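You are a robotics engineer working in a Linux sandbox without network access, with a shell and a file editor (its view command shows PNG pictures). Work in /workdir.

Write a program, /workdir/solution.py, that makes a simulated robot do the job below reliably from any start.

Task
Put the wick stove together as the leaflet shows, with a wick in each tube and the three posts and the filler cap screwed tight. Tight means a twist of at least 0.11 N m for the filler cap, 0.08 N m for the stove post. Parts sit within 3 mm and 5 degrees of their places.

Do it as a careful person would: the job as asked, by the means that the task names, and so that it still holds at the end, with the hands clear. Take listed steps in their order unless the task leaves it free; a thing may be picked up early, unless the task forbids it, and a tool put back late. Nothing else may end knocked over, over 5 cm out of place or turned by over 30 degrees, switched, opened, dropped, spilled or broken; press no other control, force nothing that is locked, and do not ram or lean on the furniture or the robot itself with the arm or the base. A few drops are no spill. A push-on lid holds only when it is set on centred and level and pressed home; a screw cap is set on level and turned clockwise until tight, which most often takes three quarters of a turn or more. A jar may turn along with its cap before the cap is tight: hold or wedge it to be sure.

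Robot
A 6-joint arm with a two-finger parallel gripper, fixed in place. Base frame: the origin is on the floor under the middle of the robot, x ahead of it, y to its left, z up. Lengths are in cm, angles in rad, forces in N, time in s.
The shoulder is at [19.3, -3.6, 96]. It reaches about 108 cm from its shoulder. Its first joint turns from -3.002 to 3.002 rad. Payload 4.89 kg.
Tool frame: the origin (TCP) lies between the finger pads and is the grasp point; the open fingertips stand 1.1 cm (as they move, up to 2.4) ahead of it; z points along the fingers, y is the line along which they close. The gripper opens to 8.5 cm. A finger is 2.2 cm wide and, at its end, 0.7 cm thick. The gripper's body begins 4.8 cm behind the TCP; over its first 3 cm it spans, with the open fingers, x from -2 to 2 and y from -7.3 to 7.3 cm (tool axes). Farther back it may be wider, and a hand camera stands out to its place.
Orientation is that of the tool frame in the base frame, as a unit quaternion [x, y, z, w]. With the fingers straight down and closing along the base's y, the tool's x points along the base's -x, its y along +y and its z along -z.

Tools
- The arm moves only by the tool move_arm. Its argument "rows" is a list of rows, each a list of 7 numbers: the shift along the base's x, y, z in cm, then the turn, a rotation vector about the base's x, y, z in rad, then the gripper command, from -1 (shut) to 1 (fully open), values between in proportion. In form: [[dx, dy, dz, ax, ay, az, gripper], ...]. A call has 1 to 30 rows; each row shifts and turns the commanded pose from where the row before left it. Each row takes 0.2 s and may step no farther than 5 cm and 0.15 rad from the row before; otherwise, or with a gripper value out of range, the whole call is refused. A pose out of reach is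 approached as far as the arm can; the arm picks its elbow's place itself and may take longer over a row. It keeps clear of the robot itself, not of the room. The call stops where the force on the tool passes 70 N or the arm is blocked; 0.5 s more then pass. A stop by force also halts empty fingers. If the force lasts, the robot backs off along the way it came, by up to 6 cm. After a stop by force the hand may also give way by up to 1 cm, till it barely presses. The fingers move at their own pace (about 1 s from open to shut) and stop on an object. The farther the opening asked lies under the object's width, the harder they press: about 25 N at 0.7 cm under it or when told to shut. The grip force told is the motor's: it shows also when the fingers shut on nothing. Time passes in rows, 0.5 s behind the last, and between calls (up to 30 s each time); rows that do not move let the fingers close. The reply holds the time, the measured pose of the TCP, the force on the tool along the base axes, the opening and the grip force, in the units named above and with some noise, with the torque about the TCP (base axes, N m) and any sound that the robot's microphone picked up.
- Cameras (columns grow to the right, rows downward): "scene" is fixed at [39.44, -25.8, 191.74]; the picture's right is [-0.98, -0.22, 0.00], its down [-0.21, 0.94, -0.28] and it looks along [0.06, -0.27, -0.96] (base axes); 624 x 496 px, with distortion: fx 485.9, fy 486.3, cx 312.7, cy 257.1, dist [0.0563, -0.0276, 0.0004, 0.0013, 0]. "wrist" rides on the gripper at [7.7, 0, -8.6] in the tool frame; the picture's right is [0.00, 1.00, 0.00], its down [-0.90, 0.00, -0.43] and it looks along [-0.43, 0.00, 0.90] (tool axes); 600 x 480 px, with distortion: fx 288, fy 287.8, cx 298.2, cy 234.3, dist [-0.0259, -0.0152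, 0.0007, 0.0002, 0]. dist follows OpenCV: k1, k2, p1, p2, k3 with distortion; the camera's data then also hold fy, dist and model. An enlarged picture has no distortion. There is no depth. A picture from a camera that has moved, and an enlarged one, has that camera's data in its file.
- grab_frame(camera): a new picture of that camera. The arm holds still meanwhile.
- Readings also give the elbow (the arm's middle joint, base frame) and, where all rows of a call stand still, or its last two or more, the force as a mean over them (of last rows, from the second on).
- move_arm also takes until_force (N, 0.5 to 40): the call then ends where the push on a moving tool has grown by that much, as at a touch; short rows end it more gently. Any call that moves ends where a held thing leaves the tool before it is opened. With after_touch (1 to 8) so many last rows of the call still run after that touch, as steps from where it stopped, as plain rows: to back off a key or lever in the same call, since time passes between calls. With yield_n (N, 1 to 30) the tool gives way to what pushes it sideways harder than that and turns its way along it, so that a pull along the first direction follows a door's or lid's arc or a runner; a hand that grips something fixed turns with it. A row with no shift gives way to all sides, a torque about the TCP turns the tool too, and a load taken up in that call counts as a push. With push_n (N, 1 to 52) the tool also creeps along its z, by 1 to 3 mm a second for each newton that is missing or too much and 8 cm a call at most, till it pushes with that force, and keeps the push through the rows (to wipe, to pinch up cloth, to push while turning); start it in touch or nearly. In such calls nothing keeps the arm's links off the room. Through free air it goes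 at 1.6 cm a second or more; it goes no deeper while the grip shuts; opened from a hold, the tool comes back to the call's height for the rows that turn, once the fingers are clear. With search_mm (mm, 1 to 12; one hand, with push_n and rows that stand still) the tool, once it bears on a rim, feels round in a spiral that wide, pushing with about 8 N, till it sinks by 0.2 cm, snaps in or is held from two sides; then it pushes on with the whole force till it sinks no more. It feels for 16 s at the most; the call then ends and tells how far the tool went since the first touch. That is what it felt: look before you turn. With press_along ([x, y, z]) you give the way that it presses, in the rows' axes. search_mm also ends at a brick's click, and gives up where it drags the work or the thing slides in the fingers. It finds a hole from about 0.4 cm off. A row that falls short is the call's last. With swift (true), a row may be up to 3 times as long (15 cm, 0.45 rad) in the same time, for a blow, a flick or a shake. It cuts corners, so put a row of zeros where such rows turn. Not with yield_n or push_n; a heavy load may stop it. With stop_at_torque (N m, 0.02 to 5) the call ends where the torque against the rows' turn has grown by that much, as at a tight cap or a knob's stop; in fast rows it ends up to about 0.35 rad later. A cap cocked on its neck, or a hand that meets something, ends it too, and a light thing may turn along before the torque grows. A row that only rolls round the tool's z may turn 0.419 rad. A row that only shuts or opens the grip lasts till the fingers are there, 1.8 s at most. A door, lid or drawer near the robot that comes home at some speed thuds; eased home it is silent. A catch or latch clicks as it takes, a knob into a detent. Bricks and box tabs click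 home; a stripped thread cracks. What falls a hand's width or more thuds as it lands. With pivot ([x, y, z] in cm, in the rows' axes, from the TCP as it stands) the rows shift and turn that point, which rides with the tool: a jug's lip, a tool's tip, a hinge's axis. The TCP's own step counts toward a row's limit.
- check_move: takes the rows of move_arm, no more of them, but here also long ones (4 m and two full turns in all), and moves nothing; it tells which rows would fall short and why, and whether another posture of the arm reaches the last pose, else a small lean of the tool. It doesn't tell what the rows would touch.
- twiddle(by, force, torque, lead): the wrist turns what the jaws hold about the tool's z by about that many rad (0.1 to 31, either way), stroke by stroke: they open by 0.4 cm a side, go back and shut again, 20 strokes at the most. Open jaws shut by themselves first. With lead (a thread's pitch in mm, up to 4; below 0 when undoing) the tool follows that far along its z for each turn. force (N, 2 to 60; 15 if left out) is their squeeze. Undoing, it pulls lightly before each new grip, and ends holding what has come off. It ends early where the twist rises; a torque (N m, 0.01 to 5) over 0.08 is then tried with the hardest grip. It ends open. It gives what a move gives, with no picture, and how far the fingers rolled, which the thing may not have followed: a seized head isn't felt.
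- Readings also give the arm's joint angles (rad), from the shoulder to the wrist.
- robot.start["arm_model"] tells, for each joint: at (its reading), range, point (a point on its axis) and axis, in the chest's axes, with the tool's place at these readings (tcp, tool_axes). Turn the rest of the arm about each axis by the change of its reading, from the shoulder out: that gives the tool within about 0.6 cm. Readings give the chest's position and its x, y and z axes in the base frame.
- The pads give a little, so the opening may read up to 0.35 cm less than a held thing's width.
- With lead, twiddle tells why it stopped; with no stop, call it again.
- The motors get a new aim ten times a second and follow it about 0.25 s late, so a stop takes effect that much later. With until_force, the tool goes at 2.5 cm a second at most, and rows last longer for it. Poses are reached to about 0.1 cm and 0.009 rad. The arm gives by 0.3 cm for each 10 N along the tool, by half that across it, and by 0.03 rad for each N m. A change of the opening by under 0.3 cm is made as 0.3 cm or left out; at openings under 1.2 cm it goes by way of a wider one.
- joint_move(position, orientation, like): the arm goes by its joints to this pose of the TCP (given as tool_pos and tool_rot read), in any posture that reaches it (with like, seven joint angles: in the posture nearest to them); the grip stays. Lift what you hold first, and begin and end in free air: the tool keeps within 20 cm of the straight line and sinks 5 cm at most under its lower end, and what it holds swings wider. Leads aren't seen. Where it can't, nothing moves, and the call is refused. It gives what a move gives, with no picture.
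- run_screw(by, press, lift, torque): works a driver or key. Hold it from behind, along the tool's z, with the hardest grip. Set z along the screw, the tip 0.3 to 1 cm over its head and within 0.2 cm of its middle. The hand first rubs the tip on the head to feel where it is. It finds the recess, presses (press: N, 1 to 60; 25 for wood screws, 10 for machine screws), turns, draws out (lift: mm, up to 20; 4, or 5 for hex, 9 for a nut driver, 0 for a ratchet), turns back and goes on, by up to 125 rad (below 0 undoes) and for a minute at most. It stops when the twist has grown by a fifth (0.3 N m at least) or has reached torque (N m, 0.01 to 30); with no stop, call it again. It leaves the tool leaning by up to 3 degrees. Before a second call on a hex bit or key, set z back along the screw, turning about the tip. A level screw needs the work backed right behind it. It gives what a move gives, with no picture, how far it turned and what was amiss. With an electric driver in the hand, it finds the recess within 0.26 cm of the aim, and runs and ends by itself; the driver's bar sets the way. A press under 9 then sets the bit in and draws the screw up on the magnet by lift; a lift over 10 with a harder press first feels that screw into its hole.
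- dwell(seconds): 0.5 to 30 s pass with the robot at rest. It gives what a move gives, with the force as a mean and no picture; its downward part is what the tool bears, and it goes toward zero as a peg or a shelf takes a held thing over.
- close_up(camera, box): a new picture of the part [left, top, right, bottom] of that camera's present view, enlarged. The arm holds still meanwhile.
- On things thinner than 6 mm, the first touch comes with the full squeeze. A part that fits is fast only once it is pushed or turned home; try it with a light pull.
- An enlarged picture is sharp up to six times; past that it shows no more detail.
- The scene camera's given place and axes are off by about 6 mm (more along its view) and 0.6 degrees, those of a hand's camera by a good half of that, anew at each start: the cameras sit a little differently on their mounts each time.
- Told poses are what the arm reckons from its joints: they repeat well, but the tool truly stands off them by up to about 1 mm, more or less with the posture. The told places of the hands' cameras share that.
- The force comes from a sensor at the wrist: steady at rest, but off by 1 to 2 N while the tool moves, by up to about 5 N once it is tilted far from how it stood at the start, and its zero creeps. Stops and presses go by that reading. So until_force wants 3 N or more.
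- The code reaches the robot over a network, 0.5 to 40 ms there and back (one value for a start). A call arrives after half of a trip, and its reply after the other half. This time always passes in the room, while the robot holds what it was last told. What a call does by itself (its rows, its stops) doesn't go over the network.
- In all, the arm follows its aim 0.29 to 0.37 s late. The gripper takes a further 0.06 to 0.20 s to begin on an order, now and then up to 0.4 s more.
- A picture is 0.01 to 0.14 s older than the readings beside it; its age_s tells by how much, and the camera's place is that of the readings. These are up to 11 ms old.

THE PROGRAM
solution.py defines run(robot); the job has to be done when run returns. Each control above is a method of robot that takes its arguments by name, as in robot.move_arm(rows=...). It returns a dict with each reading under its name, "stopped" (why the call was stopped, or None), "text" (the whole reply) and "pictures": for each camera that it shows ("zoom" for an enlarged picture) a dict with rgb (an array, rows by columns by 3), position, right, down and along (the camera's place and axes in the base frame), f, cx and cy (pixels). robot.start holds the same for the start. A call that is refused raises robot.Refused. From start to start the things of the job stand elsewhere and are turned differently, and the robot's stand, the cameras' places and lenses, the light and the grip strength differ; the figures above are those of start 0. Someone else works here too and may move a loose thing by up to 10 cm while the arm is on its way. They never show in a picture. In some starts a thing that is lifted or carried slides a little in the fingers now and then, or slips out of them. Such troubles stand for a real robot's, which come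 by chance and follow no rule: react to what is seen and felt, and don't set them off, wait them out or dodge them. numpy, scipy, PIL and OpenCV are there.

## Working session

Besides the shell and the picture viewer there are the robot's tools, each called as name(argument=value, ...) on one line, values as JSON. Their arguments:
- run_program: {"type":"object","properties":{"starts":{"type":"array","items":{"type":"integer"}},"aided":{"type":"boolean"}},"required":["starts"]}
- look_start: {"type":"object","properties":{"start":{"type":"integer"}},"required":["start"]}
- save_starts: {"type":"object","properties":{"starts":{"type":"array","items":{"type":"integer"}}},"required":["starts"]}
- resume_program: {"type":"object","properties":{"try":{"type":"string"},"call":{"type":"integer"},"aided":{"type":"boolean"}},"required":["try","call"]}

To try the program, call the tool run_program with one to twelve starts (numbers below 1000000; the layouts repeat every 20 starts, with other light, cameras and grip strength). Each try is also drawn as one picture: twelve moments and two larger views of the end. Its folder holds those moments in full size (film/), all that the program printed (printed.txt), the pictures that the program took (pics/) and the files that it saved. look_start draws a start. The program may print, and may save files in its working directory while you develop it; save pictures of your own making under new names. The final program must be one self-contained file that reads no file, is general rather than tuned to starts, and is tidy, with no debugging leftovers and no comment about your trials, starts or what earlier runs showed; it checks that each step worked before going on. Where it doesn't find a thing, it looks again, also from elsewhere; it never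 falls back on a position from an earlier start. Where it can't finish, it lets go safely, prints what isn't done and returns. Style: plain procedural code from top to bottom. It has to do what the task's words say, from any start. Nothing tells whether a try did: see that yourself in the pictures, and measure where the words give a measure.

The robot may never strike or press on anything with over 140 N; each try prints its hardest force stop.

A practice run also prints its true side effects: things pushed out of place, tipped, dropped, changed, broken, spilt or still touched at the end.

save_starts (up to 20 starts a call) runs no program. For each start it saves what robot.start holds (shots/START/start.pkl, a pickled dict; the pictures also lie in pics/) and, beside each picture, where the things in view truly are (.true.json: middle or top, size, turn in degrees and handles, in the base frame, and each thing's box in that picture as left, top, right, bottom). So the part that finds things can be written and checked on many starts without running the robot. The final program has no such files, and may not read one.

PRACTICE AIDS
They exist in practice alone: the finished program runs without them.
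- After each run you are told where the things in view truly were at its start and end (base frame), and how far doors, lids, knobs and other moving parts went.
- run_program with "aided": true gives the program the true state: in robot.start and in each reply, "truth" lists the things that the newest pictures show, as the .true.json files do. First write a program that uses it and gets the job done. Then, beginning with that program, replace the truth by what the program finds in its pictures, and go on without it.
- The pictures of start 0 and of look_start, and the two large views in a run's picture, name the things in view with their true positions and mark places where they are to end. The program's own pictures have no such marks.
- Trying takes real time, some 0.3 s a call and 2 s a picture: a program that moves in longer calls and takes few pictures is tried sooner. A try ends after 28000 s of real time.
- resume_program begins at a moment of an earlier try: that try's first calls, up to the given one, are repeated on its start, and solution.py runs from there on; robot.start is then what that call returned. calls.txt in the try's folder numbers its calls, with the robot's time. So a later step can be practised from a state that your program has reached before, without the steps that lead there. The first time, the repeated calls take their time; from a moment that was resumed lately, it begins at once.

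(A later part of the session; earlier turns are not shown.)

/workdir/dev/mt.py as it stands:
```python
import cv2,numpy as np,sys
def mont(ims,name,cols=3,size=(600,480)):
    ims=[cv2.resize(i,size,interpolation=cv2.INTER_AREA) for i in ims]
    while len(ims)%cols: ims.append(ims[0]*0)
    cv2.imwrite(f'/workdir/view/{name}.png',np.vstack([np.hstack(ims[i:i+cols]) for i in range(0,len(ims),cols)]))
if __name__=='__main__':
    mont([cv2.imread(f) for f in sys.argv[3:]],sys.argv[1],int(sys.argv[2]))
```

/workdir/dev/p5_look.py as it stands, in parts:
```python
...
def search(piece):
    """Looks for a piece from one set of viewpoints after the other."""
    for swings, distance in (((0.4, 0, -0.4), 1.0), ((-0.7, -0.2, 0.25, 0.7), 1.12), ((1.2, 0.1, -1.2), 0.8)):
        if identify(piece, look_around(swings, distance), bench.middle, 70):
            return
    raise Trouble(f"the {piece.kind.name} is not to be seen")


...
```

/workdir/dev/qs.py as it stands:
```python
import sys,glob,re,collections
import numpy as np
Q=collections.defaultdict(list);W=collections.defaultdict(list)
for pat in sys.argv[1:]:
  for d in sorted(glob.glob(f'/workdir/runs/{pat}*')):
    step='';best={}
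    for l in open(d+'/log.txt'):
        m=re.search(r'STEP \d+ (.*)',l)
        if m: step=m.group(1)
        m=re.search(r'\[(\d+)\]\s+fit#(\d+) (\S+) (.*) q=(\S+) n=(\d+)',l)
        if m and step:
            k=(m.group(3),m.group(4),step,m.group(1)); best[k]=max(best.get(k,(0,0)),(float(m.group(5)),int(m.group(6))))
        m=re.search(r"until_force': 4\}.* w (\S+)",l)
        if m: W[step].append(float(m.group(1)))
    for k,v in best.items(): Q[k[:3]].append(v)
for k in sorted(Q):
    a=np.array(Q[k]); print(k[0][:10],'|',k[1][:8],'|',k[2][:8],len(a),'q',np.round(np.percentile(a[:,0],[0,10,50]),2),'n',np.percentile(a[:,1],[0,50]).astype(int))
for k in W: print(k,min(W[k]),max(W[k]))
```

```bash
cd /workdir; awk '/STEP 19 post|STEP 20 post|STEP 18 post/{c++} c>=1' runs/040_start29/log.txt | grep -n "STEP\|SINK\|PLAN_GRASP\|TROUBLE\|check_hold\|track_tank\|twiddle\|until_force': 4" | cut -c1-200 | sed -n 1,200p | awk '/STEP/{k++} k>=2' | head -75
```

```text
28:[492] STEP 19 post
29:[492] PLAN_GRASP post [ 35.77  -68.202  86.713] lean 0.20 roll -0.49
34:[504]   fit#216 check_hold post q=0.85 n=114 [ 35.638 -68.471  77.387] d [-0.054 -0.022 -0.003] [ 0.004  0.002 -0.002] tilt 0.004
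36:[509]   fit#217 check_hold post q=0.83 n=114 [ 64.855 -63.88   95.962] d [-0.025  0.009  0.015] [-0.001 -0.002  0.   ] tilt 0.003
37:[510]   fit#218 track_tank tank q=0.77 n=239 [ 58.758 -58.437  72.835] d [ 0.061 -0.002  0.003] [ 0.     0.    -0.004] tilt 0.000
38:[512]   fit#219 check_hold post q=0.80 n=70 [ 64.811 -63.899  81.018] d [ 0.05  -0.008  0.005] [ 0.     0.005 -0.   ] tilt 0.003
39:[513]   fit#220 track_tank tank q=0.71 n=140 [ 58.733 -58.374  72.838] d [-0.025  0.063  0.003] [0. 0. 0.] tilt 0.000
40:[515]   move_arm {'until_force': 4} 18 z 93.87 F [-0.3, 0.5, 1.4] T [-0.12, -0.08, 0.03] w 1.49 stopped in row 8: the force on the tool changed by as much as was asked; the commanded pose now lies 
41:[516]   move_arm {'until_force': 4} 15 z 93.79 F [-0.1, 0.7, 0.2] T [-0.1, 0.03, 0.01] w 1.49 stopped in row 4: the force on the tool changed by as much as was asked; the commanded pose now lies on
42:[516] SINK post attempt 0 gap 1.09 off [-0.036  0.016]
43:[519]   fit#221 check_hold post q=0.75 n=69 [ 64.753 -63.858  81.009] d [0.086 0.    0.005] [-0.     0.008  0.   ] tilt 0.003
44:[520]   fit#222 track_tank tank q=0.59 n=140 [ 58.724 -58.362  72.841] d [-0.009  0.012  0.003] [ 0.  0. -0.] tilt 0.000
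45:[522]   move_arm {'until_force': 4} 19 z 93.87 F [0.3, 0.6, 2.5] T [-0.07, 0.04, 0.01] w 1.49 stopped in row 8: the force on the tool changed by as much as was asked; the commanded pose now lies on
46:[523]   move_arm {'until_force': 4} 15 z 93.87 F [0.2, 0.5, 2.0] T [-0.06, 0.02, 0.02] w 1.49 stopped in row 5: the force on the tool changed by as much as was asked; the commanded pose now lies on
47:[523] SINK post attempt 1 gap 1.15 off [0.041 0.073]
48:[526]   fit#223 check_hold post q=0.76 n=70 [ 64.793 -63.785  81.073] d [ 0.034  0.005 -0.   ] [-0.     0.004  0.   ] tilt 0.007
49:[527]   fit#224 track_tank tank q=0.59 n=140 [ 58.73  -58.386  72.844] d [ 0.007 -0.024  0.003] [ 0.  0. -0.] tilt 0.000
50:[529]   move_arm {'until_force': 4} 19 z 93.86 F [-0.8, 1.1, 0.8] T [-0.15, -0.15, 0.01] w 1.49 stopped in row 8: the force on the tool changed by as much as was asked; the commanded pose now lies 
51:[530]   move_arm {'until_force': 4} 15 z 93.86 F [-0.6, 1.3, 0.9] T [-0.18, -0.12, -0.01] w 1.49 stopped in row 4: the force on the tool changed by as much as was asked; the commanded pose now lies
52:[530] SINK post attempt 2 gap 1.14 off [-0.049 -0.18 ]
53:[533]   fit#225 check_hold post q=0.77 n=70 [ 64.853 -63.922  81.002] d [0.007 0.    0.005] [ 0.     0.001 -0.   ] tilt 0.001
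54:[534]   fit#226 track_tank tank q=0.70 n=133 [ 58.726 -58.453  72.841] d [-0.004 -0.067 -0.003] [0.    0.    0.006] tilt 0.000
55:[536]   move_arm {'until_force': 4} 19 z 93.86 F [-0.4, 0.9, 0.8] T [-0.16, -0.09, 0.05] w 1.49 stopped in row 8: the force on the tool changed by as much as was asked; the commanded pose now lies 
56:[537]   move_arm {'until_force': 4} 15 z 93.86 F [-0.2, 0.7, 1.3] T [-0.14, -0.06, 0.06] w 1.49 stopped in row 4: the force on the tool changed by as much as was asked; the commanded pose now lies 
57:[537] SINK post attempt 3 gap 1.13 off [0.169 0.031]
58:[540]   fit#227 check_hold post q=0.76 n=70 [ 64.823 -63.942  81.03 ] d [ 0.02  -0.001  0.004] [-0.     0.002  0.   ] tilt 0.002
59:[541]   fit#228 track_tank tank q=0.70 n=140 [ 58.741 -58.447  72.838] d [ 0.015  0.006 -0.003] [0.    0.    0.004] tilt 0.000
60:[543]   move_arm {'until_force': 4} 18 z 93.87 F [0.7, 0.3, 1.4] T [-0.06, 0.05, 0.02] w 1.49 stopped in row 8: the force on the tool changed by as much as was asked; the commanded pose now lies on
61:[544]   move_arm {'until_force': 4} 15 z 93.87 F [0.7, 0.5, 1.4] T [-0.09, 0.05, 0.02] w 1.49 stopped in row 4: the force on the tool changed by as much as was asked; the commanded pose now lies on
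62:[544] SINK post attempt 4 gap 1.13 off [-0.121  0.16 ]
63:[545] TROUBLE the post does not go into its place
65:[550]   move_arm {'until_force': 4} 19 z 86.87 F [0.4, -0.2, 1.9] T [0.01, 0.11, 0.01] w 1.49 stopped in row 19: the force on the tool changed by as much as was asked; the commanded pose now lies o
67:[555] PLAN_GRASP post [ 35.782 -68.205  86.713] lean 0.20 roll -0.49
72:[563]   fit#231 check_hold post q=0.91 n=114 [ 35.728 -68.5    77.31 ] d [-0.101  0.03   0.001] [-0.004  0.     0.002] tilt 0.003
74:[568]   fit#232 check_hold post q=0.87 n=114 [ 64.88  -63.925  95.924] d [-0.025 -0.005  0.013] [ 0.    -0.001 -0.   ] tilt 0.001
75:[569]   fit#233 track_tank tank q=0.71 n=241 [ 58.723 -58.454  72.843] d [0.011 0.013 0.005] [ 0.     0.    -0.001] tilt 0.000
76:[571]   fit#234 check_hold post q=0.84 n=70 [ 64.743 -63.969  81.008] d [ 0.093 -0.01   0.013] [ 0.001  0.009 -0.   ] tilt 0.005
77:[572]   fit#235 track_tank tank q=0.76 n=139 [ 58.722 -58.431  72.842] d [-0.002  0.023 -0.   ] [0.    0.    0.004] tilt 0.000
78:[574]   move_arm {'until_force': 4} 19 z 93.08 F [0.0, 1.2, 0.0] T [-0.16, 0.01, -0.03] w 1.49 stopped in row 14: the force on the tool changed by as much as was asked; the commanded pose now lies 
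79:[575]   move_arm {'until_force': 4} 7 z 93.08 F [-0.5, 0.6, 1.5] T [-0.2, 0.01, -0.02] w 1.49 stopped in row 5: the force on the tool changed by as much as was asked; the commanded pose now lies on
80:[575] SINK post attempt 0 gap 0.32 off [-0.011 -0.099]
81:[576]   fit#236 track_tank tank q=0.63 n=129 [ 58.714 -58.433  72.842] d [-0.008 -0.002 -0.   ] [0. 0. 0.] tilt 0.000
83:[582]   twiddle {'by': 20.0, 'force': 20, 'torque': 0.125, 'lead': 1.0} 0 z 94.04 F [-0.7, 0.3, 0.9] T [-0.02, -0.09, -0.01] w 2.39 mean force: [-0.67, 0.27, 1.08] fingers rolled: 18.85 strokes: 9
84:[583]   twiddle {'by': 20.0, 'force': 20, 'torque': 0.125, 'lead': 1.0} 0 z 94.05 F [-1.0, 0.5, 1.2] T [-0.05, -0.13, 0.02] w 2.39 mean force: [-0.91, 0.4, 1.2] fingers rolled: 0.0 strokes: 2 stopp
86:[586]   fit#237 track_tank tank q=0.74 n=343 [ 58.697 -58.437  72.826] d [-0.017 -0.004 -0.016] [ 0.     0.    -0.004] tilt 0.000
93:[587] STEP 20 post
94:[587] PLAN_GRASP post [ 39.273 -64.862  86.543] lean 0.00 roll 0.76
99:[596]   fit#243 check_hold post q=0.84 n=117 [ 39.284 -64.851  77.332] d [0.016 0.015 0.003] [-0.001  0.003 -0.   ] tilt 0.003
101:[601]   fit#244 check_hold post q=0.88 n=117 [ 60.309 -50.343  95.911] d [-0.008 -0.002  0.006] [ 0. -0. -0.] tilt 0.005
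102:[602]   fit#245 track_tank tank q=0.82 n=318 [ 58.713 -58.5    72.828] d [ 0.017 -0.063  0.002] [0.    0.    0.001] tilt 0.000
103:[604]   fit#246 check_hold post q=0.91 n=117 [ 60.514 -50.492  80.99 ] d [-0.004 -0.001  0.005] [0. 0. 0.] tilt 0.003
104:[605]   fit#247 track_tank tank q=0.90 n=126 [ 58.7   -58.485  72.828] d [-0.013  0.014  0.001] [ 0.     0.    -0.002] tilt 0.000
105:[607]   move_arm {'until_force': 4} 18 z 92.88 F [-1.2, 0.6, 1.3] T [-0.03, -0.08, 0.03] w 1.49 stopped in row 14: the force on the tool changed by as much as was asked; the commanded pose now lie
106:[608]   move_arm {'until_force': 4} 7 z 92.88 F [-0.5, 0.4, 1.6] T [-0.07, -0.07, 0.04] w 1.49 stopped in row 5: the force on the tool changed by as much as was asked; the commanded pose now lies 
107:[608] SINK post attempt 0 gap 0.31 off [0.055 0.006]
108:[609]   fit#248 track_tank tank q=0.84 n=127 [ 58.693 -58.482  72.829] d [-0.007  0.003  0.   ] [ 0.     0.    -0.002] tilt 0.000
110:[612]   twiddle {'by': 20.0, 'force': 20, 'torque': 0.125, 'lead': 1.0} 0 z 94.11 F [-0.2, 0.1, 1.5] T [0.02, -0.03, 0.0] w 2.29 mean force: [-0.27, 0.16, 1.46] fingers rolled: 17.453 strokes: 7
111:[613]   twiddle {'by': 20.0, 'force': 20, 'torque': 0.125, 'lead': 1.0} 0 z 94.13 F [-0.5, -0.2, 2.0] T [0.05, -0.06, 0.02] w 2.39 mean force: [-0.52, -0.07, 2.03] fingers rolled: 3.159 strokes: 4
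113:[616]   fit#249 track_tank tank q=0.84 n=490 [ 58.727 -58.455  72.831] d [0.033 0.027 0.002] [0.    0.    0.002] tilt 0.000
120:[617] STEP 4 pan ring
121:[617] PLAN_GRASP pan ring [ 91.699 -26.63   75.514] lean 0.00 roll 0.78
126:[626]   fit#255 check_hold pan ring q=0.87 n=291 [ 94.055 -33.403  76.857] d [ 0.038  0.021 -0.07 ] [0.006 0.    0.001] tilt 0.005
128:[631]   fit#256 check_hold pan ring q=0.80 n=290 [ 58.708 -58.378  95.965] d [ 0.002  0.006 -0.007] [-0.005 -0.002  0.   ] tilt 0.006
129:[632]   fit#257 track_tank tank q=0.67 n=258 [ 58.725 -58.472  72.844] d [-0.001 -0.016  0.013] [ 0.     0.    -0.002] tilt 0.000
130:[634]   fit#258 check_hold pan ring q=0.80 n=289 [ 58.743 -58.426  94.565] d [-0.001 -0.002 -0.003] [-0.001  0.    -0.001] tilt 0.007
131:[635]   fit#259 track_tank tank q=0.66 n=196 [ 58.714 -58.502  72.859] d [-0.011 -0.03   0.016] [ 0.     0.    -0.004] tilt 0.000
132:[637]   move_arm {'until_force': 4} 20 z 95.61 F [-1.4, 0.4, -1.0] T [0.05, -0.37, 0.03] w 4.99 stopped in row 19: the force on the tool changed by as much as was asked; the commanded pose now lie
133:[637] SINK pan ring attempt 0 gap 0.11 off [ 0.002 -0.009]
134:[638]   fit#260 track_tank tank q=0.63 n=171 [ 58.723 -58.447  72.86 ] d [0.008 0.055 0.001] [0.    0.    0.004] tilt 0.000
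135:[642]   fit#261 track_tank tank q=0.65 n=295 [ 58.72  -58.442  72.86 ] d [-0.003  0.005  0.   ] [0. 0. 0.] tilt 0.000
```

```bash
cd /workdir; python3 dev/mt.py a 3 runs/040_start29/fits/{216,217,219,220,232,234}.jpg; grep "fit#21[5-9]\|fit#23[0-4]" runs/040_start29/log.txt | cut -c1-200
```

```text
[496]   fit#215 fit_standing post block q=0.86 n=455 [ 35.728 -68.407  72.815] d [ 0.013 -0.003  0.   ] [ 0.     0.    -0.001] tilt 0.000
[504]   fit#216 check_hold post q=0.85 n=114 [ 35.638 -68.471  77.387] d [-0.054 -0.022 -0.003] [ 0.004  0.002 -0.002] tilt 0.004
[509]   fit#217 check_hold post q=0.83 n=114 [ 64.855 -63.88   95.962] d [-0.025  0.009  0.015] [-0.001 -0.002  0.   ] tilt 0.003
[510]   fit#218 track_tank tank q=0.77 n=239 [ 58.758 -58.437  72.835] d [ 0.061 -0.002  0.003] [ 0.     0.    -0.004] tilt 0.000
[512]   fit#219 check_hold post q=0.80 n=70 [ 64.811 -63.899  81.018] d [ 0.05  -0.008  0.005] [ 0.     0.005 -0.   ] tilt 0.003
[558]   fit#230 fit_standing post block q=0.82 n=455 [ 35.75  -68.41   72.815] d [ 0.021 -0.003  0.   ] [0.    0.    0.005] tilt 0.000
[563]   fit#231 check_hold post q=0.91 n=114 [ 35.728 -68.5    77.31 ] d [-0.101  0.03   0.001] [-0.004  0.     0.002] tilt 0.003
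[568]   fit#232 check_hold post q=0.87 n=114 [ 64.88  -63.925  95.924] d [-0.025 -0.005  0.013] [ 0.    -0.001 -0.   ] tilt 0.001
[569]   fit#233 track_tank tank q=0.71 n=241 [ 58.723 -58.454  72.843] d [0.011 0.013 0.005] [ 0.     0.    -0.001] tilt 0.000
[571]   fit#234 check_hold post q=0.84 n=70 [ 64.743 -63.969  81.008] d [ 0.093 -0.01   0.013] [ 0.001  0.009 -0.   ] tilt 0.005
```

View /workdir/view/a.png

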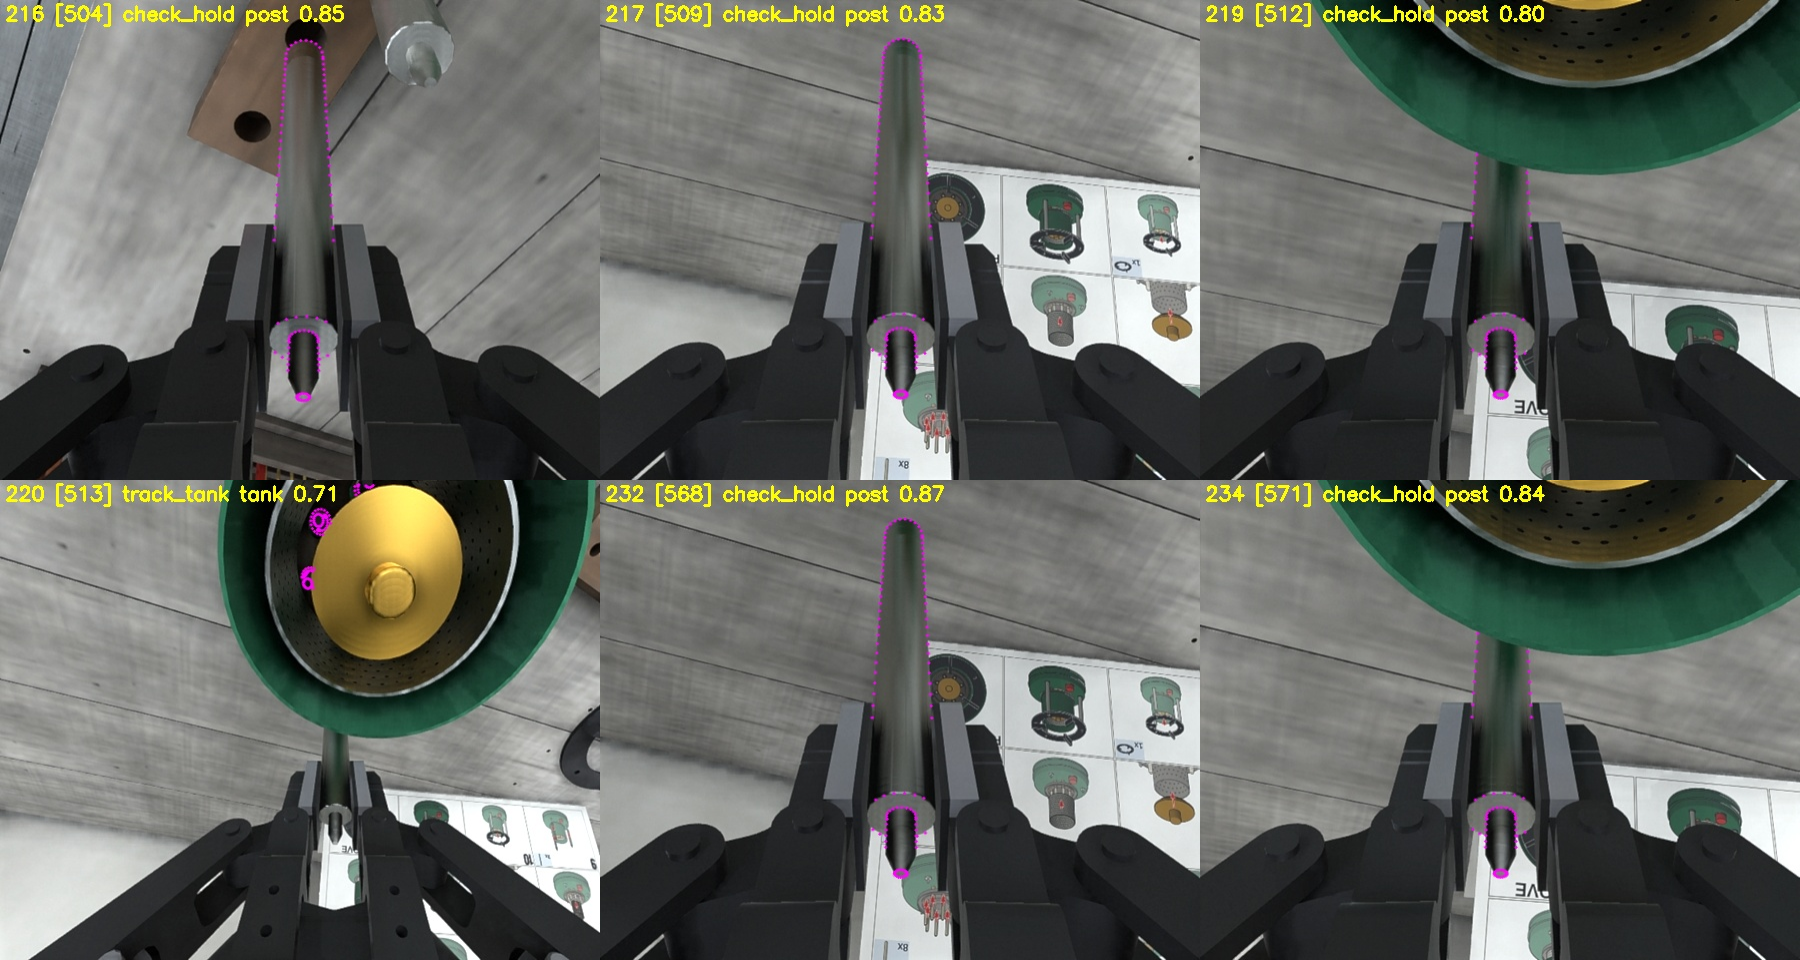

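```bash
cd /workdir; python3 dev/sm.py 040 | cut -c1-260; python3 dev/qs.py 040
```

```text
== 040_start20 ['[585] END t 1088 real 1355']
 twiddle 12.46T 18.48T 16.05 2.356T 17.80 0.681T
 ins cap0:0.59 plat0:0.01 chim0:-0.02 spre0:0.02 chim0:0.09 jack0:-0.00 post0:0.34 post0:0.33 post0:0.31 ring0:0.07
== 040_start21 ['[569] END t 1065 real 1339']
 twiddle 12.30T 18.48T 18.67 0.017T 17.27 1.414T
 ins cap0:0.63 plat0:-0.02 chim0:0.02 spre0:-0.01 chim0:0.11 jack0:0.08 post0:0.33 post0:0.29 post0:0.30 ring0:0.09
== 040_start22 ['[576] END t 1062 real 1277']
 twiddle 12.44T 18.55T 18.79T 16.93 1.868T
 ins cap0:0.65 plat0:-0.04 chim0:-0.02 spre0:-0.02 chim0:0.09 jack0:0.04 post0:1.18 post1:0.31 post0:0.28 post0:0.30 ring0:0.11
== 040_start23 ['[586] END t 1148 real 1393']
 twiddle 12.32T 18.20T 15.88 4.206T 17.10 1.379T
 ins cap0:0.59 plat0:-0.02 chim0:0.02 spre0:-0.01 chim0:0.05 jack0:-0.00 post0:0.33 post0:0.30 post0:0.31 ring0:0.08
== 040_start24 ['[603] END t 1134 real 1396']
 twiddle 12.11T 18.83T 17.87T 17.27 1.396T
 ins cap0:0.64 plat0:0.01 chim0:0.01 spre0:0.04 chim0:0.06 jack0:0.03 post0:0.32 post0:1.17 post1:1.16 post2:1.12 post3:1.12 post4:0.20 post0:0.34 ring0:0.04
== 040_start27 ['[554] END t 1081 real 1308']
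 twiddle 12.54T 18.01T 18.67 0.0T 17.10 1.78T
 ins cap0:0.67 plat0:-0.03 chim0:-0.00 spre0:-0.00 chim0:0.12 jack0:-0.01 post0:0.26 post0:0.25 post0:0.29 ring0:0.11
== 040_start29 ['[644] END t 1243 real 1539']
 twiddle 12.63T 19.72 1.065T 18.85 0.0T 17.45 3.159T
 ins cap0:0.63 plat0:-0.01 chim0:0.01 spre0:-0.02 chim0:0.06 jack0:0.06 post0:0.27 post0:1.09 post1:1.15 post2:1.14 post3:1.13 post4:1.13 post0:0.32 post0:0.31 ring0:0.11
== 040_start30 ['[590] END t 1121 real 1370']
 twiddle 12.33T 18.58T 15.70 2.217T 17.62 3.159T
 ins cap0:0.59 plat0:-0.02 chim0:0.00 spre0:-0.03 chim0:0.06 jack0:0.04 post0:0.35 post0:0.31 post0:0.31 ring0:0.11
== 040_start31 ['[505] END t 783 real 810']
 twiddle 12.25T
 ins cap0:0.63 plat0:-0.01
== 040_start34 ['[564] END t 1080 real 1382']
 twiddle 12.51T 18.48T 15.70 2.234T 17.27 1.396T
 ins cap0:1.07 cap1:0.61 plat0:-0.02 chim0:-0.01 spre0:0.03 chim0:0.06 jack0:0.03 post0:0.32 post0:1.19 post1:0.29 post0:1.22 post1:0.32 ring0:0.09
== 040_start35 ['[578] END t 1051 real 1299']
 twiddle 12.40T 18.78T 17.90T 17.10 1.518T
 ins cap0:0.64 plat0:0.01 chim0:-0.00 spre0:-0.01 chim0:0.12 jack0:0.07 post0:0.31 post0:0.23 post0:0.29 ring0:0.10
== 040_start38 ['[599] END t 1144 real 1361']
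 twiddle 12.23T 18.60T 18.32 0.314T 17.45 3.246T
 ins cap0:0.58 plat0:-0.02 chim0:-0.02 spre0:0.00 chim0:0.07 jack0:0.02 post0:0.27 post0:0.31 post0:0.30 ring0:0.08
check_hold | burner p | burner p 36 q [0.88 0.89 0.92] n [674 689]
check_hold | filler c | filler c 38 q [0.76 0.82 0.88] n [68 73]
check_hold | flame sp | flame sp 33 q [0.82 0.83 0.87] n [140 144]
check_hold | green ja | green ja 33 q [0.85 0.89 0.92] n [202 234]
check_hold | middle c | middle c 34 q [0.86 0.9  0.94] n [210 245]
check_hold | narrow c | narrow c 36 q [0.84 0.87 0.92] n [221 240]
check_hold | pan ring | pan ring 33 q [0.7  0.77 0.81] n [258 279]
check_hold | post | post 116 q [0.74 0.79 0.86] n [ 69 114]
check_hold | wick | wick 288 q [0.74 0.82 0.91] n [61 68]
fit_standi | burner p | burner p 16 q [0.03 0.86 0.92] n [899 962]
fit_standi | filler c | filler c 16 q [0.   0.92 0.95] n [59 78]
fit_standi | flame sp | flame sp 14 q [0.07 0.76 0.82] n [189 190]
fit_standi | green ja | green ja 15 q [0.13 0.81 0.88] n [175 326]
fit_standi | middle c | middle c 15 q [0.1  0.46 0.86] n [301 326]
fit_standi | narrow c | narrow c 119 q [0.03 0.34 0.4 ] n [194 280]
fit_standi | pan ring | pan ring 11 q [0.73 0.81 0.88] n [431 446]
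fit_standi | post blo | post 35 q [0.8  0.82 0.89] n [305 431]
fit_standi | tank | narrow c 5 q [0.78 0.78 0.81] n [1710 1783]
fit_standi | tank | post 2 q [0.67 0.68 0.71] n [1130 1373]
fit_standi | tank | wick 1 q [0.93 0.93 0.93] n [1564 1564]
fit_standi | wick blo | wick 97 q [0.76 0.83 0.89] n [313 417]
recover | post | post 1 q [0.89 0.89 0.89] n [116 116]
recover | wick | wick 1 q [0.95 0.95 0.95] n [56 56]
sits_right | burner p | burner p 12 q [0.91 0.91 0.92] n [884 904]
sits_right | filler c | filler c 12 q [0.88 0.92 0.96] n [77 78]
sits_right | flame sp | flame sp 11 q [0.86 0.86 0.88] n [190 190]
sits_right | green ja | green ja 12 q [0.55 0.71 0.92] n [246 271]
sits_right | middle c | middle c 11 q [0.87 0.9  0.93] n [261 288]
sits_right | narrow c | narrow c 11 q [0.87 0.89 0.91] n [256 266]
sits_right | pan ring | pan ring 11 q [0.81 0.82 0.86] n [432 441]
sits_right | post | post 33 q [0.78 0.85 0.91] n [107 138]
sits_right | wick | wick 96 q [0.8  0.87 0.91] n [43 46]
track_tank | tank | burner p 48 q [0.84 0.88 0.95] n [ 86 245]
track_tank | tank | filler c 50 q [0.86 0.92 0.96] n [ 58 281]
track_tank | tank | flame sp 44 q [0.75 0.78 0.81] n [445 509]
track_tank | tank | green ja 45 q [0.71 0.76 0.86] n [ 46 135]
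track_tank | tank | middle c 45 q [0.73 0.77 0.84] n [ 69 186]
track_tank | tank | narrow c 45 q [0.77 0.78 0.83] n [461 536]
track_tank | tank | pan ring 44 q [0.62 0.63 0.68] n [128 245]
track_tank | tank | post 147 q [0.55 0.65 0.82] n [ 30 154]
track_tank | tank | wick 384 q [0.51 0.7  0.85] n [ 77 245]
filler cap 2.94 3.01
burner plate 2.34 2.38
wick 0.7 0.78
narrow chimney 5.6 5.74
flame spreader 1.71 1.81
middle chimney 0.16 0.36
green jacket 0.11 0.4
post 1.47 1.49
pan ring 4.99 5.01
```

```bash
cd /workdir; cat > dev/posts.py <<'E'
import sys,glob,re,numpy as np
np.set_printoptions(suppress=True,precision=2,sign='+',floatmode='fixed')
A=lambda s:np.array(s.split(),float)
for d in sorted(sum([glob.glob(f'/workdir/runs/{a}*') for a in sys.argv[1:]],[])):
    T=open(d+'/log.txt').read()
    for blk in re.split(r'STEP ',T)[1:]:
        if not re.match(r'\d+ post',blk): continue
        fin=re.findall(r'sits_right post q=\S+ n=\d+ \[(.*?)\]',blk)
        if not fin: continue
        fin=A(fin[-1]); out=[]; drift=np.zeros(3); tks=[]
        tankfin=A(re.findall(r'track_tank tank q=\S+ n=\d+ \[(.*?)\]',blk)[-1]); u=fin[:2]-tankfin[:2]; u/=np.linalg.norm(u); B=np.array([u,[-u[1],u[0]]])
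        k=0
        for l in blk.split('\n'):
            if 'PLAN_GRASP' in l: lean=l.split('lean ')[1][:4]; k=0; drift=np.zeros(3)
            m=re.search(r'check_hold post q=(\S+) n=(\d+) \[(.*?)\] d \[(.*?)\]',l)
            if m:
                k+=1; nh=m.group(2)
                if k>2: drift+=A(m.group(4))
            m=re.search(r'track_tank tank q=(\S+) n=(\d+) \[(.*?)\]',l)
            if m: nt=m.group(2); tk=A(m.group(3)); tks.append(tk)
            m=re.search(r'SINK post attempt (\d) gap (\S+) off \[(.*?)\]',l)
            if m and (float(m.group(2))>.9 or m.group(1)!='0' or '-a' in sys.argv or int(nh)<100): print(d[-2:],blk[:2],'lean',lean,'a',m.group(1),'gap',m.group(2),'nh',nh,'nt',nt,'drift',drift[:2],'tank-fin(rad,tan)',B@(tk-tankfin)[:2],'off',B@A(m.group(3)),'hi',B@(tks[0]-tankfin)[:2])
E
python3 dev/posts.py 040
```

```text
21 19 lean 0.20 a 0 gap 0.29 nh 74 nt 87 drift [+0.10 +0.01] tank-fin(rad,tan) [+0.05 +0.01] off [+0.05 +0.01] hi [+0.07 +0.08]
22 18 lean 0.00 a 0 gap 1.18 nh 119 nt 135 drift [+0.01 -0.00] tank-fin(rad,tan) [-0.06 -0.07] off [+0.01 -0.11] hi [-0.05 -0.08]
22 18 lean 0.00 a 1 gap 0.31 nh 115 nt 121 drift [+0.01 +0.01] tank-fin(rad,tan) [-0.03 -0.04] off [+0.00 -0.03] hi [-0.05 -0.08]
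24 19 lean 0.10 a 0 gap 1.17 nh 71 nt 513 drift [+0.10 -0.00] tank-fin(rad,tan) [+0.13 +0.03] off [-0.02 -0.06] hi [+0.19 +0.07]
24 19 lean 0.10 a 1 gap 1.16 nh 71 nt 524 drift [+0.17 -0.01] tank-fin(rad,tan) [+0.14 +0.04] off [-0.04 -0.00] hi [+0.19 +0.07]
24 19 lean 0.10 a 2 gap 1.12 nh 71 nt 527 drift [+0.21 -0.01] tank-fin(rad,tan) [+0.15 +0.03] off [+0.05 -0.15] hi [+0.19 +0.07]
24 19 lean 0.10 a 3 gap 1.12 nh 72 nt 536 drift [+0.24 -0.01] tank-fin(rad,tan) [+0.14 +0.01] off [+0.08 +0.11] hi [+0.19 +0.07]
24 19 lean 0.10 a 4 gap 0.20 nh 71 nt 518 drift [+0.23 -0.00] tank-fin(rad,tan) [+0.14 +0.04] off [-0.11 -0.06] hi [+0.19 +0.07]
27 19 lean 0.10 a 0 gap 0.25 nh 78 nt 89 drift [+0.11 -0.00] tank-fin(rad,tan) [+0.05 -0.01] off [+0.03 +0.09] hi [-0.02 +0.01]
29 19 lean 0.20 a 0 gap 1.09 nh 70 nt 140 drift [+0.05 -0.01] tank-fin(rad,tan) [-0.02 +0.07] off [-0.04 -0.01] hi [+0.05 +0.04]
29 19 lean 0.20 a 1 gap 1.15 nh 69 nt 140 drift [+0.14 -0.01] tank-fin(rad,tan) [-0.03 +0.07] off [-0.02 +0.08] hi [+0.05 +0.04]
29 19 lean 0.20 a 2 gap 1.14 nh 70 nt 140 drift [+0.17 -0.00] tank-fin(rad,tan) [-0.01 +0.06] off [+0.08 -0.17] hi [+0.05 +0.04]
29 19 lean 0.20 a 3 gap 1.13 nh 70 nt 133 drift [+0.18 -0.00] tank-fin(rad,tan) [+0.03 +0.01] off [+0.10 +0.14] hi [+0.05 +0.04]
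29 19 lean 0.20 a 4 gap 1.13 nh 70 nt 140 drift [+0.20 -0.00] tank-fin(rad,tan) [+0.04 +0.02] off [-0.20 +0.04] hi [+0.05 +0.04]
29 19 lean 0.20 a 0 gap 0.32 nh 70 nt 139 drift [+0.09 -0.01] tank-fin(rad,tan) [+0.01 +0.02] off [+0.06 -0.08] hi [+0.05 +0.04]
34 19 lean 0.00 a 0 gap 1.19 nh 114 nt 176 drift [+0.13 -0.00] tank-fin(rad,tan) [-0.03 +0.01] off [-0.03 +0.06] hi [-0.04 -0.00]
34 19 lean 0.00 a 1 gap 0.29 nh 115 nt 179 drift [+0.04 +0.01] tank-fin(rad,tan) [-0.02 +0.01] off [+0.05 +0.02] hi [-0.04 -0.00]
34 20 lean 0.00 a 0 gap 1.22 nh 113 nt 136 drift [+0.01 +0.00] tank-fin(rad,tan) [-0.01 +0.01] off [-0.11 +0.00] hi [-0.02 +0.04]
34 20 lean 0.00 a 1 gap 0.32 nh 113 nt 131 drift [-0.02 -0.04] tank-fin(rad,tan) [-0.01 -0.01] off [+0.11 +0.03] hi [-0.02 +0.04]
35 19 lean 0.10 a 0 gap 0.23 nh 73 nt 566 drift [-0.01 -0.01] tank-fin(rad,tan) [-0.04 +0.03] off [+0.06 -0.01] hi [+0.02 +0.02]
38 19 lean 0.20 a 0 gap 0.31 nh 73 nt 144 drift [+0.09 +0.02] tank-fin(rad,tan) [-0.02 +0.00] off [+0.08 +0.00] hi [+0.02 +0.00]
```

```bash
cd /workdir; awk '/STEP 18 post/{c=1} /STEP 20 post/{c=0} c' runs/040_start24/log.txt | grep "track_tank" | cut -c1-170; F=$(awk '/STEP 19 post/{c=1} /STEP 20 post/{c=0} c' runs/040_start24/log.txt | grep "track_tank" | sed 's/.*fit#\([0-9]*\).*/\1/' | sed -n '1p;2p;$p'); python3 dev/mt.py a 3 $(for f in $F; do echo runs/040_start24/fits/$f.jpg; done)
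```

```text
[472]   fit#208 track_tank tank q=0.78 n=216 [ 56.036 -55.919  72.91 ] d [0.032 0.004 0.005] [0.    0.    0.001] tilt 0.000
[475]   fit#210 track_tank tank q=0.83 n=127 [ 56.04  -55.903  72.912] d [0.004 0.016 0.002] [0.    0.    0.001] tilt 0.000
[479]   fit#211 track_tank tank q=0.83 n=126 [ 56.046 -55.903  72.91 ] d [ 0.006  0.001 -0.002] [0.    0.    0.001] tilt 0.000
[485]   fit#212 track_tank tank q=0.77 n=506 [ 56.02  -55.938  72.911] d [-0.026 -0.035  0.001] [ 0.     0.    -0.003] tilt 0.000
[504]   fit#220 track_tank tank q=0.71 n=309 [ 56.037 -55.981  72.906] d [ 0.018 -0.043 -0.005] [ 0.     0.    -0.004] tilt 0.000
[507]   fit#222 track_tank tank q=0.24 n=72 [ 56.038 -55.994  72.907] d [ 0.001 -0.013  0.   ] [ 0.     0.    -0.002] tilt 0.000
[507]   fit#223 track_tank tank q=0.59 n=513 [ 55.966 -55.976  72.887] d [-0.072  0.005 -0.019] [0.    0.    0.004] tilt 0.000
[514]   fit#225 track_tank tank q=0.29 n=73 [ 56.037 -56.017  72.907] d [-0.001 -0.036  0.001] [ 0.  0. -0.] tilt 0.000
[514]   fit#226 track_tank tank q=0.59 n=524 [ 55.977 -55.975  72.89 ] d [-0.06   0.006 -0.016] [0.    0.    0.003] tilt 0.000
[521]   fit#228 track_tank tank q=0.23 n=83 [ 56.025 -55.985  72.907] d [-0.012 -0.004  0.001] [ 0.  0. -0.] tilt 0.000
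[521]   fit#229 track_tank tank q=0.63 n=527 [ 55.981 -55.989  72.884] d [-0.057 -0.009 -0.022] [0.    0.    0.002] tilt 0.000
[528]   fit#231 track_tank tank q=0.17 n=88 [ 56.047 -55.999  72.906] d [ 0.01  -0.019  0.   ] [0. 0. 0.] tilt 0.000
[528]   fit#232 track_tank tank q=0.58 n=536 [ 55.966 -55.994  72.884] d [-0.072 -0.013 -0.022] [0.    0.    0.004] tilt 0.000
[535]   fit#234 track_tank tank q=0.27 n=73 [ 56.04  -55.99   72.906] d [ 0.003 -0.009 -0.   ] [ 0.     0.    -0.001] tilt 0.000
[535]   fit#235 track_tank tank q=0.65 n=518 [ 55.982 -55.975  72.865] d [-0.056  0.006 -0.041] [0.    0.    0.002] tilt 0.000
[539]   fit#236 track_tank tank q=0.28 n=60 [ 55.939 -55.949  72.906] d [-0.098  0.032  0.   ] [ 0.     0.    -0.001] tilt 0.000
[539]   fit#237 track_tank tank q=0.55 n=521 [ 56.006 -56.067  72.9  ] d [-0.032 -0.086 -0.006] [ 0.     0.    -0.002] tilt 0.000
[545]   fit#238 track_tank tank q=0.79 n=263 [ 55.852 -55.907  72.899] d [-0.185  0.074 -0.008] [ 0.     0.    -0.002] tilt 0.000
```

View /workdir/view/a.png

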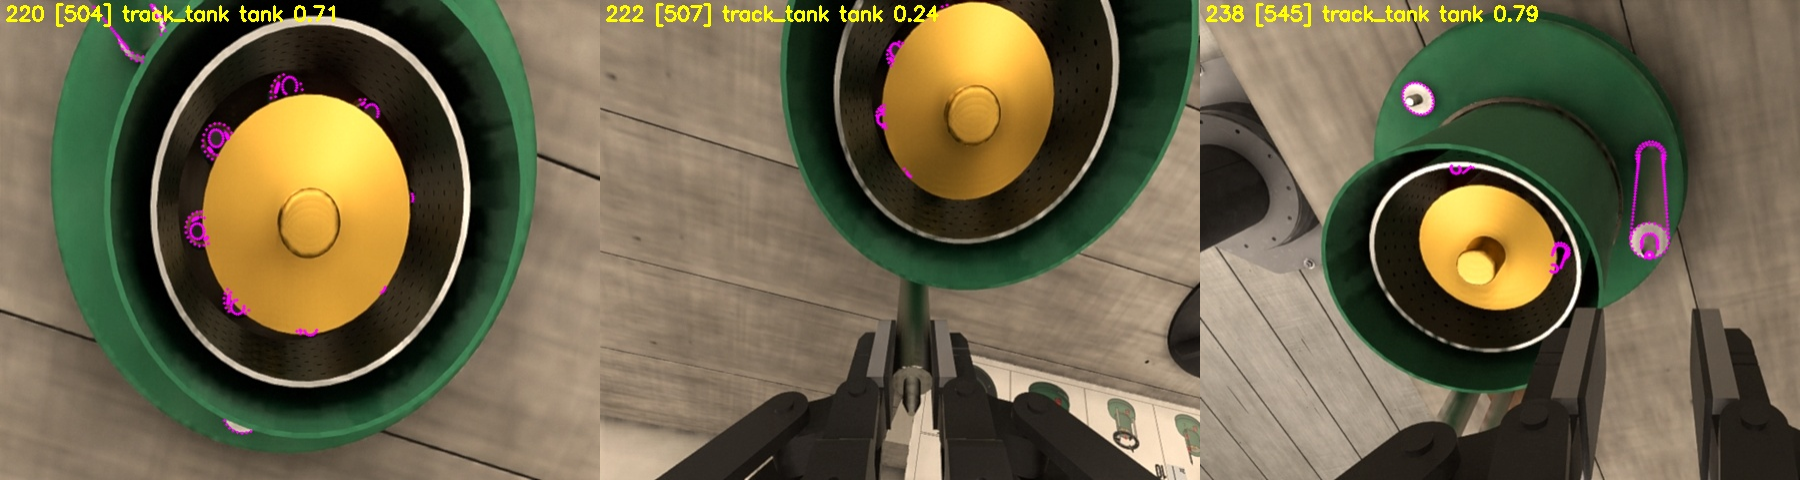

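```bash
cd /workdir; cat > dev/ids.py <<'E'
import sys,glob,re,collections,numpy as np
good=collections.defaultdict(list); bad=collections.defaultdict(list)
for d in sorted(sum([glob.glob(f'/workdir/runs/{a}*') for a in sys.argv[1:]],[])):
    fits=[]
    for l in open(d+'/log.txt'):
        m=re.search(r'^\[(\d+)\].*fit_standing (.*) q=(\S+) n=(\d+) \[(.*?)\]',l)
        if m: fits.append((m.group(1),m.group(2),float(m.group(3)),np.array(m.group(5).split(),float)))
        m=re.search(r'^\[(\d+)\] IDENTIFY (.*) \(array\(\[(.*?)\]',l)
        if m:
            p=np.array(m.group(3).split(','),float)
            if d.endswith('040_start31') and int(m.group(1))>320: continue
            for n,k,q,pos in fits:
                if n==m.group(1) and k==m.group(2): (good if np.linalg.norm(pos-p)<.5 else bad)[k].append(q)
            fits=[]
for k in good: print(k,len(good[k]),np.round(np.sort(good[k])[:4],2),'false',len(bad[k]),np.round(np.sort(bad[k])[-4:],2))
E
python3 dev/ids.py 040 032 026 025; grep "fit_standing narrow" runs/040_start31/log.txt | tail -n +8 | grep -o "q=[0-9.]*" | sort | tail -5
```

```text
tank 12 [0.45 0.46 0.53 0.53] false 12 [0.24 0.25 0.25 0.26]
filler cap 13 [0.91 0.91 0.91 0.91] false 0 []
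flame spreader 13 [0.82 0.83 0.84 0.85] false 11 [0.36 0.36 0.36 0.36]
green jacket 13 [0.83 0.87 0.9  0.9 ] false 22 [0.48 0.48 0.5  0.54]
pan ring 12 [0.84 0.84 0.85 0.86] false 10 [0.45 0.45 0.45 0.47]
burner plate 13 [0.58 0.61 0.62 0.63] false 36 [0.34 0.34 0.39 0.4 ]
middle chimney 13 [0.72 0.73 0.73 0.73] false 36 [0.44 0.45 0.45 0.51]
narrow chimney 17 [0.24 0.25 0.74 0.76] false 43 [0.52 0.52 0.62 0.63]
wick block 12 [0.73 0.76 0.76 0.77] false 16 [0.38 0.47 0.49 0.49]
post block 12 [0.66 0.66 0.68 0.7 ] false 14 [0.44 0.45 0.45 0.49]
q=0.43
q=0.43
q=0.43
q=0.43
q=0.44
```

```bash
cd /workdir; grep -l "fit_standing narrow chimney q=0.6[23]\|fit_standing narrow chimney q=0.2[45]" runs/{040,032,026,025}*/log.txt | while read f; do echo $f; grep "fit_standing narrow chimney\|IDENTIFY narrow" $f | cut -c1-110 | head -12; done | head -70
```

```text
runs/040_start21/log.txt
[30]   fit#33 fit_standing narrow chimney q=0.88 n=570 [ 77.589 -18.021  72.845] d [ 0.044 -0.005  0.   ] [0. 
[30]   fit#34 fit_standing narrow chimney q=0.36 n=762 [ 79.398 -65.103  72.845] d [0.067 0.198 0.   ] [0. 0. 
[30]   fit#35 fit_standing narrow chimney q=0.43 n=270 [  54.021 -112.051   72.845] d [ 0.261 -0.107  0.   ] [
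[30]   fit#36 fit_standing narrow chimney q=0.63 n=270 [113.687 -75.243  72.845] d [0.07  0.059 0.   ] [0. 0. 
[30] IDENTIFY narrow chimney (array([ 77.589, -18.021,  72.845]), np.float64(0.0))
[309]   fit#159 fit_standing narrow chimney q=0.96 n=292 [ 77.599 -18.046  72.845] d [ 0.01  -0.025  0.   ] [0
[321]   fit#161 fit_standing narrow chimney q=0.76 n=294 [ 76.033 -20.213  72.845] d [-0.056 -0.115  0.   ] [0
[321]   fit#162 fit_standing narrow chimney q=0.32 n=237 [ 92.942 -23.447  72.845] d [ 0.21  -0.064  0.   ] [0
[321]   fit#163 fit_standing narrow chimney q=0.45 n=172 [ 87.291 -34.276  72.845] d [ 0.202 -0.178  0.   ] [0
[321]   fit#164 fit_standing narrow chimney q=0.36 n=238 [ 69.433 -27.557  72.845] d [-0.156  0.04   0.   ] [0
[321] IDENTIFY narrow chimney (array([ 76.033, -20.213,  72.845]), np.float64(0.0))
[326]   fit#166 fit_standing narrow chimney q=0.97 n=295 [ 76.078 -20.159  72.845] d [0.044 0.054 0.   ] [0. 0
runs/040_start30/log.txt
[35]   fit#33 fit_standing narrow chimney q=0.85 n=565 [ 73.55  -15.432  72.877] d [-0.038  0.046  0.   ] [0. 
[35]   fit#34 fit_standing narrow chimney q=0.44 n=612 [ 77.917 -61.286  72.877] d [ 0.044 -0.023  0.   ] [0. 
[35]   fit#35 fit_standing narrow chimney q=0.44 n=313 [ 13.825 -93.076  72.877] d [ 0.165 -0.099  0.   ] [0. 
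[35]   fit#36 fit_standing narrow chimney q=0.52 n=269 [  4.138 -96.837  72.877] d [0.122 0.283 0.   ] [0. 0. 
[35] IDENTIFY narrow chimney (array([ 73.55 , -15.432,  72.877]), np.float64(0.0))
[317]   fit#163 fit_standing narrow chimney q=0.04 n=294 [ 73.305 -15.307  72.877] d [-0.095 -0.026  0.   ] [0
[318]   fit#164 fit_standing narrow chimney q=0.76 n=212 [80.942 -9.01  72.877] d [-0.108 -0.078  0.   ] [0. 0
[318]   fit#165 fit_standing narrow chimney q=0.25 n=280 [ 77.039 -11.745  72.877] d [0.133 0.044 0.   ] [0. 0
[318]   fit#166 fit_standing narrow chimney q=0.32 n=122 [ 63.356 -25.223  72.877] d [-0.122 -0.006  0.   ] [0
[318]   fit#167 fit_standing narrow chimney q=0.20 n=264 [ 75.648 -25.964  72.877] d [0.099 0.039 0.   ] [0. 0
[318] IDENTIFY narrow chimney (array([80.942, -9.01 , 72.877]), np.float64(0.0))
[319]   fit#168 fit_standing narrow chimney q=0.95 n=212 [80.948 -8.996 72.877] d [0.006 0.014 0.   ] [0. 0. 0
runs/040_start31/log.txt
[32]   fit#32 fit_standing narrow chimney q=0.83 n=586 [ 69.784 -18.612  72.787] d [ 0.061 -0.091  0.   ] [0. 
[32]   fit#33 fit_standing narrow chimney q=0.30 n=746 [ 77.903 -66.634  72.787] d [-0.106  0.244  0.   ] [0. 
[32] IDENTIFY narrow chimney (array([ 69.784, -18.612,  72.787]), np.float64(0.0))
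[313]   fit#158 fit_standing narrow chimney q=0.94 n=296 [ 69.699 -18.618  72.787] d [ 0.064 -0.006  0.   ] [0
[325]   fit#160 fit_standing narrow chimney q=0.29 n=286 [ 74.581 -19.792  72.787] d [0.035 0.09  0.   ] [0. 0
[325]   fit#161 fit_standing narrow chimney q=0.47 n=268 [ 78.789 -20.903  72.787] d [ 0.1   -0.021  0.   ] [0
[325]   fit#162 fit_standing narrow chimney q=0.33 n=255 [ 83.357 -31.253  72.787] d [ 0.026 -0.085  0.   ] [0
[325]   fit#163 fit_standing narrow chimney q=0.39 n=249 [ 64.284 -26.892  72.787] d [ 0.024 -0.01   0.   ] [0
[325] IDENTIFY narrow chimney (array([ 78.789, -20.903,  72.787]), np.float64(0.0))
[330]   fit#165 fit_standing narrow chimney q=0.19 n=284 [ 78.367 -20.133  72.787] d [0.028 0.02  0.   ] [0. 0
[331]   fit#166 fit_standing narrow chimney q=0.27 n=266 [ 77.911 -22.17   72.787] d [-0.021 -0.052  0.   ] [0
[331]   fit#167 fit_standing narrow chimney q=0.25 n=182 [ 85.869 -34.36   72.787] d [ 0.08  -0.028  0.   ] [0
runs/040_start35/log.txt
[36]   fit#31 fit_standing narrow chimney q=0.86 n=585 [ 70.023 -27.357  72.855] d [0.118 0.037 0.   ] [0. 0. 
[36]   fit#32 fit_standing narrow chimney q=0.44 n=584 [ 76.941 -70.803  72.855] d [0.036 0.09  0.   ] [0. 0. 
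[36]   fit#33 fit_standing narrow chimney q=0.30 n=325 [ 43.001 -86.622  72.855] d [-0.047  0.415  0.   ] [0. 
[36]   fit#34 fit_standing narrow chimney q=0.43 n=445 [ 66.572 -48.89   72.855] d [-0.119  0.147  0.   ] [0. 
[36] IDENTIFY narrow chimney (array([ 70.023, -27.357,  72.855]), np.float64(0.0))
[322]   fit#158 fit_standing narrow chimney q=0.03 n=297 [ 69.098 -27.057  72.855] d [-0.025 -0.001  0.   ] [0
[323]   fit#159 fit_standing narrow chimney q=0.25 n=219 [ 75.439 -23.89   72.855] d [-0.084 -0.033  0.   ] [0
[323]   fit#160 fit_standing narrow chimney q=0.22 n=257 [ 63.672 -32.87   72.855] d [-0.136 -0.014  0.   ] [0
[323]   fit#161 fit_standing narrow chimney q=0.34 n=215 [ 74.797 -33.106  72.855] d [-0.011 -0.177  0.   ] [0
[323] IDENTIFY narrow chimney (array([ 75.439, -23.89 ,  72.855]), np.float64(0.0))
[324]   fit#162 fit_standing narrow chimney q=0.18 n=194 [ 76.316 -23.583  72.855] d [-0.024  0.007  0.   ] [0
[325]   fit#163 fit_standing narrow chimney q=0.24 n=220 [ 75.415 -23.895  72.855] d [-0.025 -0.006  0.   ] [0
runs/040_start38/log.txt
[32]   fit#32 fit_standing narrow chimney q=0.91 n=583 [ 73.699 -25.005  72.872] d [-0.069  0.111  0.   ] [0. 
[32]   fit#33 fit_standing narrow chimney q=0.62 n=169 [112.583 -87.965  72.872] d [ 0.03  -0.136  0.   ] [0. 
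[32]   fit#34 fit_standing narrow chimney q=0.38 n=808 [ 78.158 -76.314  72.872] d [-0.11  -0.199  0.   ] [0. 
[32]   fit#35 fit_standing narrow chimney q=0.46 n=202 [  53.464 -118.991   72.872] d [0.196 0.124 0.   ] [0. 
[32] IDENTIFY narrow chimney (array([ 73.699, -25.005,  72.872]), np.float64(0.0))
[352]   fit#164 fit_standing narrow chimney q=0.97 n=296 [ 73.709 -24.914  72.872] d [ 0.01 -0.06  0.  ] [0. 0
runs/032_start6/log.txt
[35]   fit#33 fit_standing narrow chimney q=0.62 n=479 [ 64.376 -21.331  72.828] d [0.129 0.04  0.   ] [0. 0. 
[35]   fit#34 fit_standing narrow chimney q=0.49 n=546 [ 76.321 -62.214  72.828] d [ 0.002 -0.057  0.   ] [0. 
[35]   fit#35 fit_standing narrow chimney q=0.42 n=244 [  44.14  -115.732   72.828] d [ 0.107 -0.146  0.   ] [
[35] IDENTIFY narrow chimney [ 64.376 -21.331  72.828]
[320]   fit#158 fit_standing narrow chimney q=0.93 n=296 [ 64.47  -21.388  72.828] d [-0.056 -0.056  0.   ] [0
runs/026_start4/log.txt
[31]   fit#33 fit_standing narrow chimney q=0.88 n=577 [ 76.417 -23.625  72.876] d [-0.002 -0.136  0.   ] [0. 
[31]   fit#34 fit_standing narrow chimney q=0.39 n=614 [ 81.837 -65.011  72.876] d [-0.082  0.335  0.   ] [0. 
[31]   fit#35 fit_standing narrow chimney q=0.39 n=270 [  49.652 -116.301   72.876] d [-0.196 -0.241  0.   ] [
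[31]   fit#36 fit_standing narrow chimney q=0.24 n=297 [ 47.072 -74.824  72.876] d [0.296 0.165 0.   ] [0. 0. 
```

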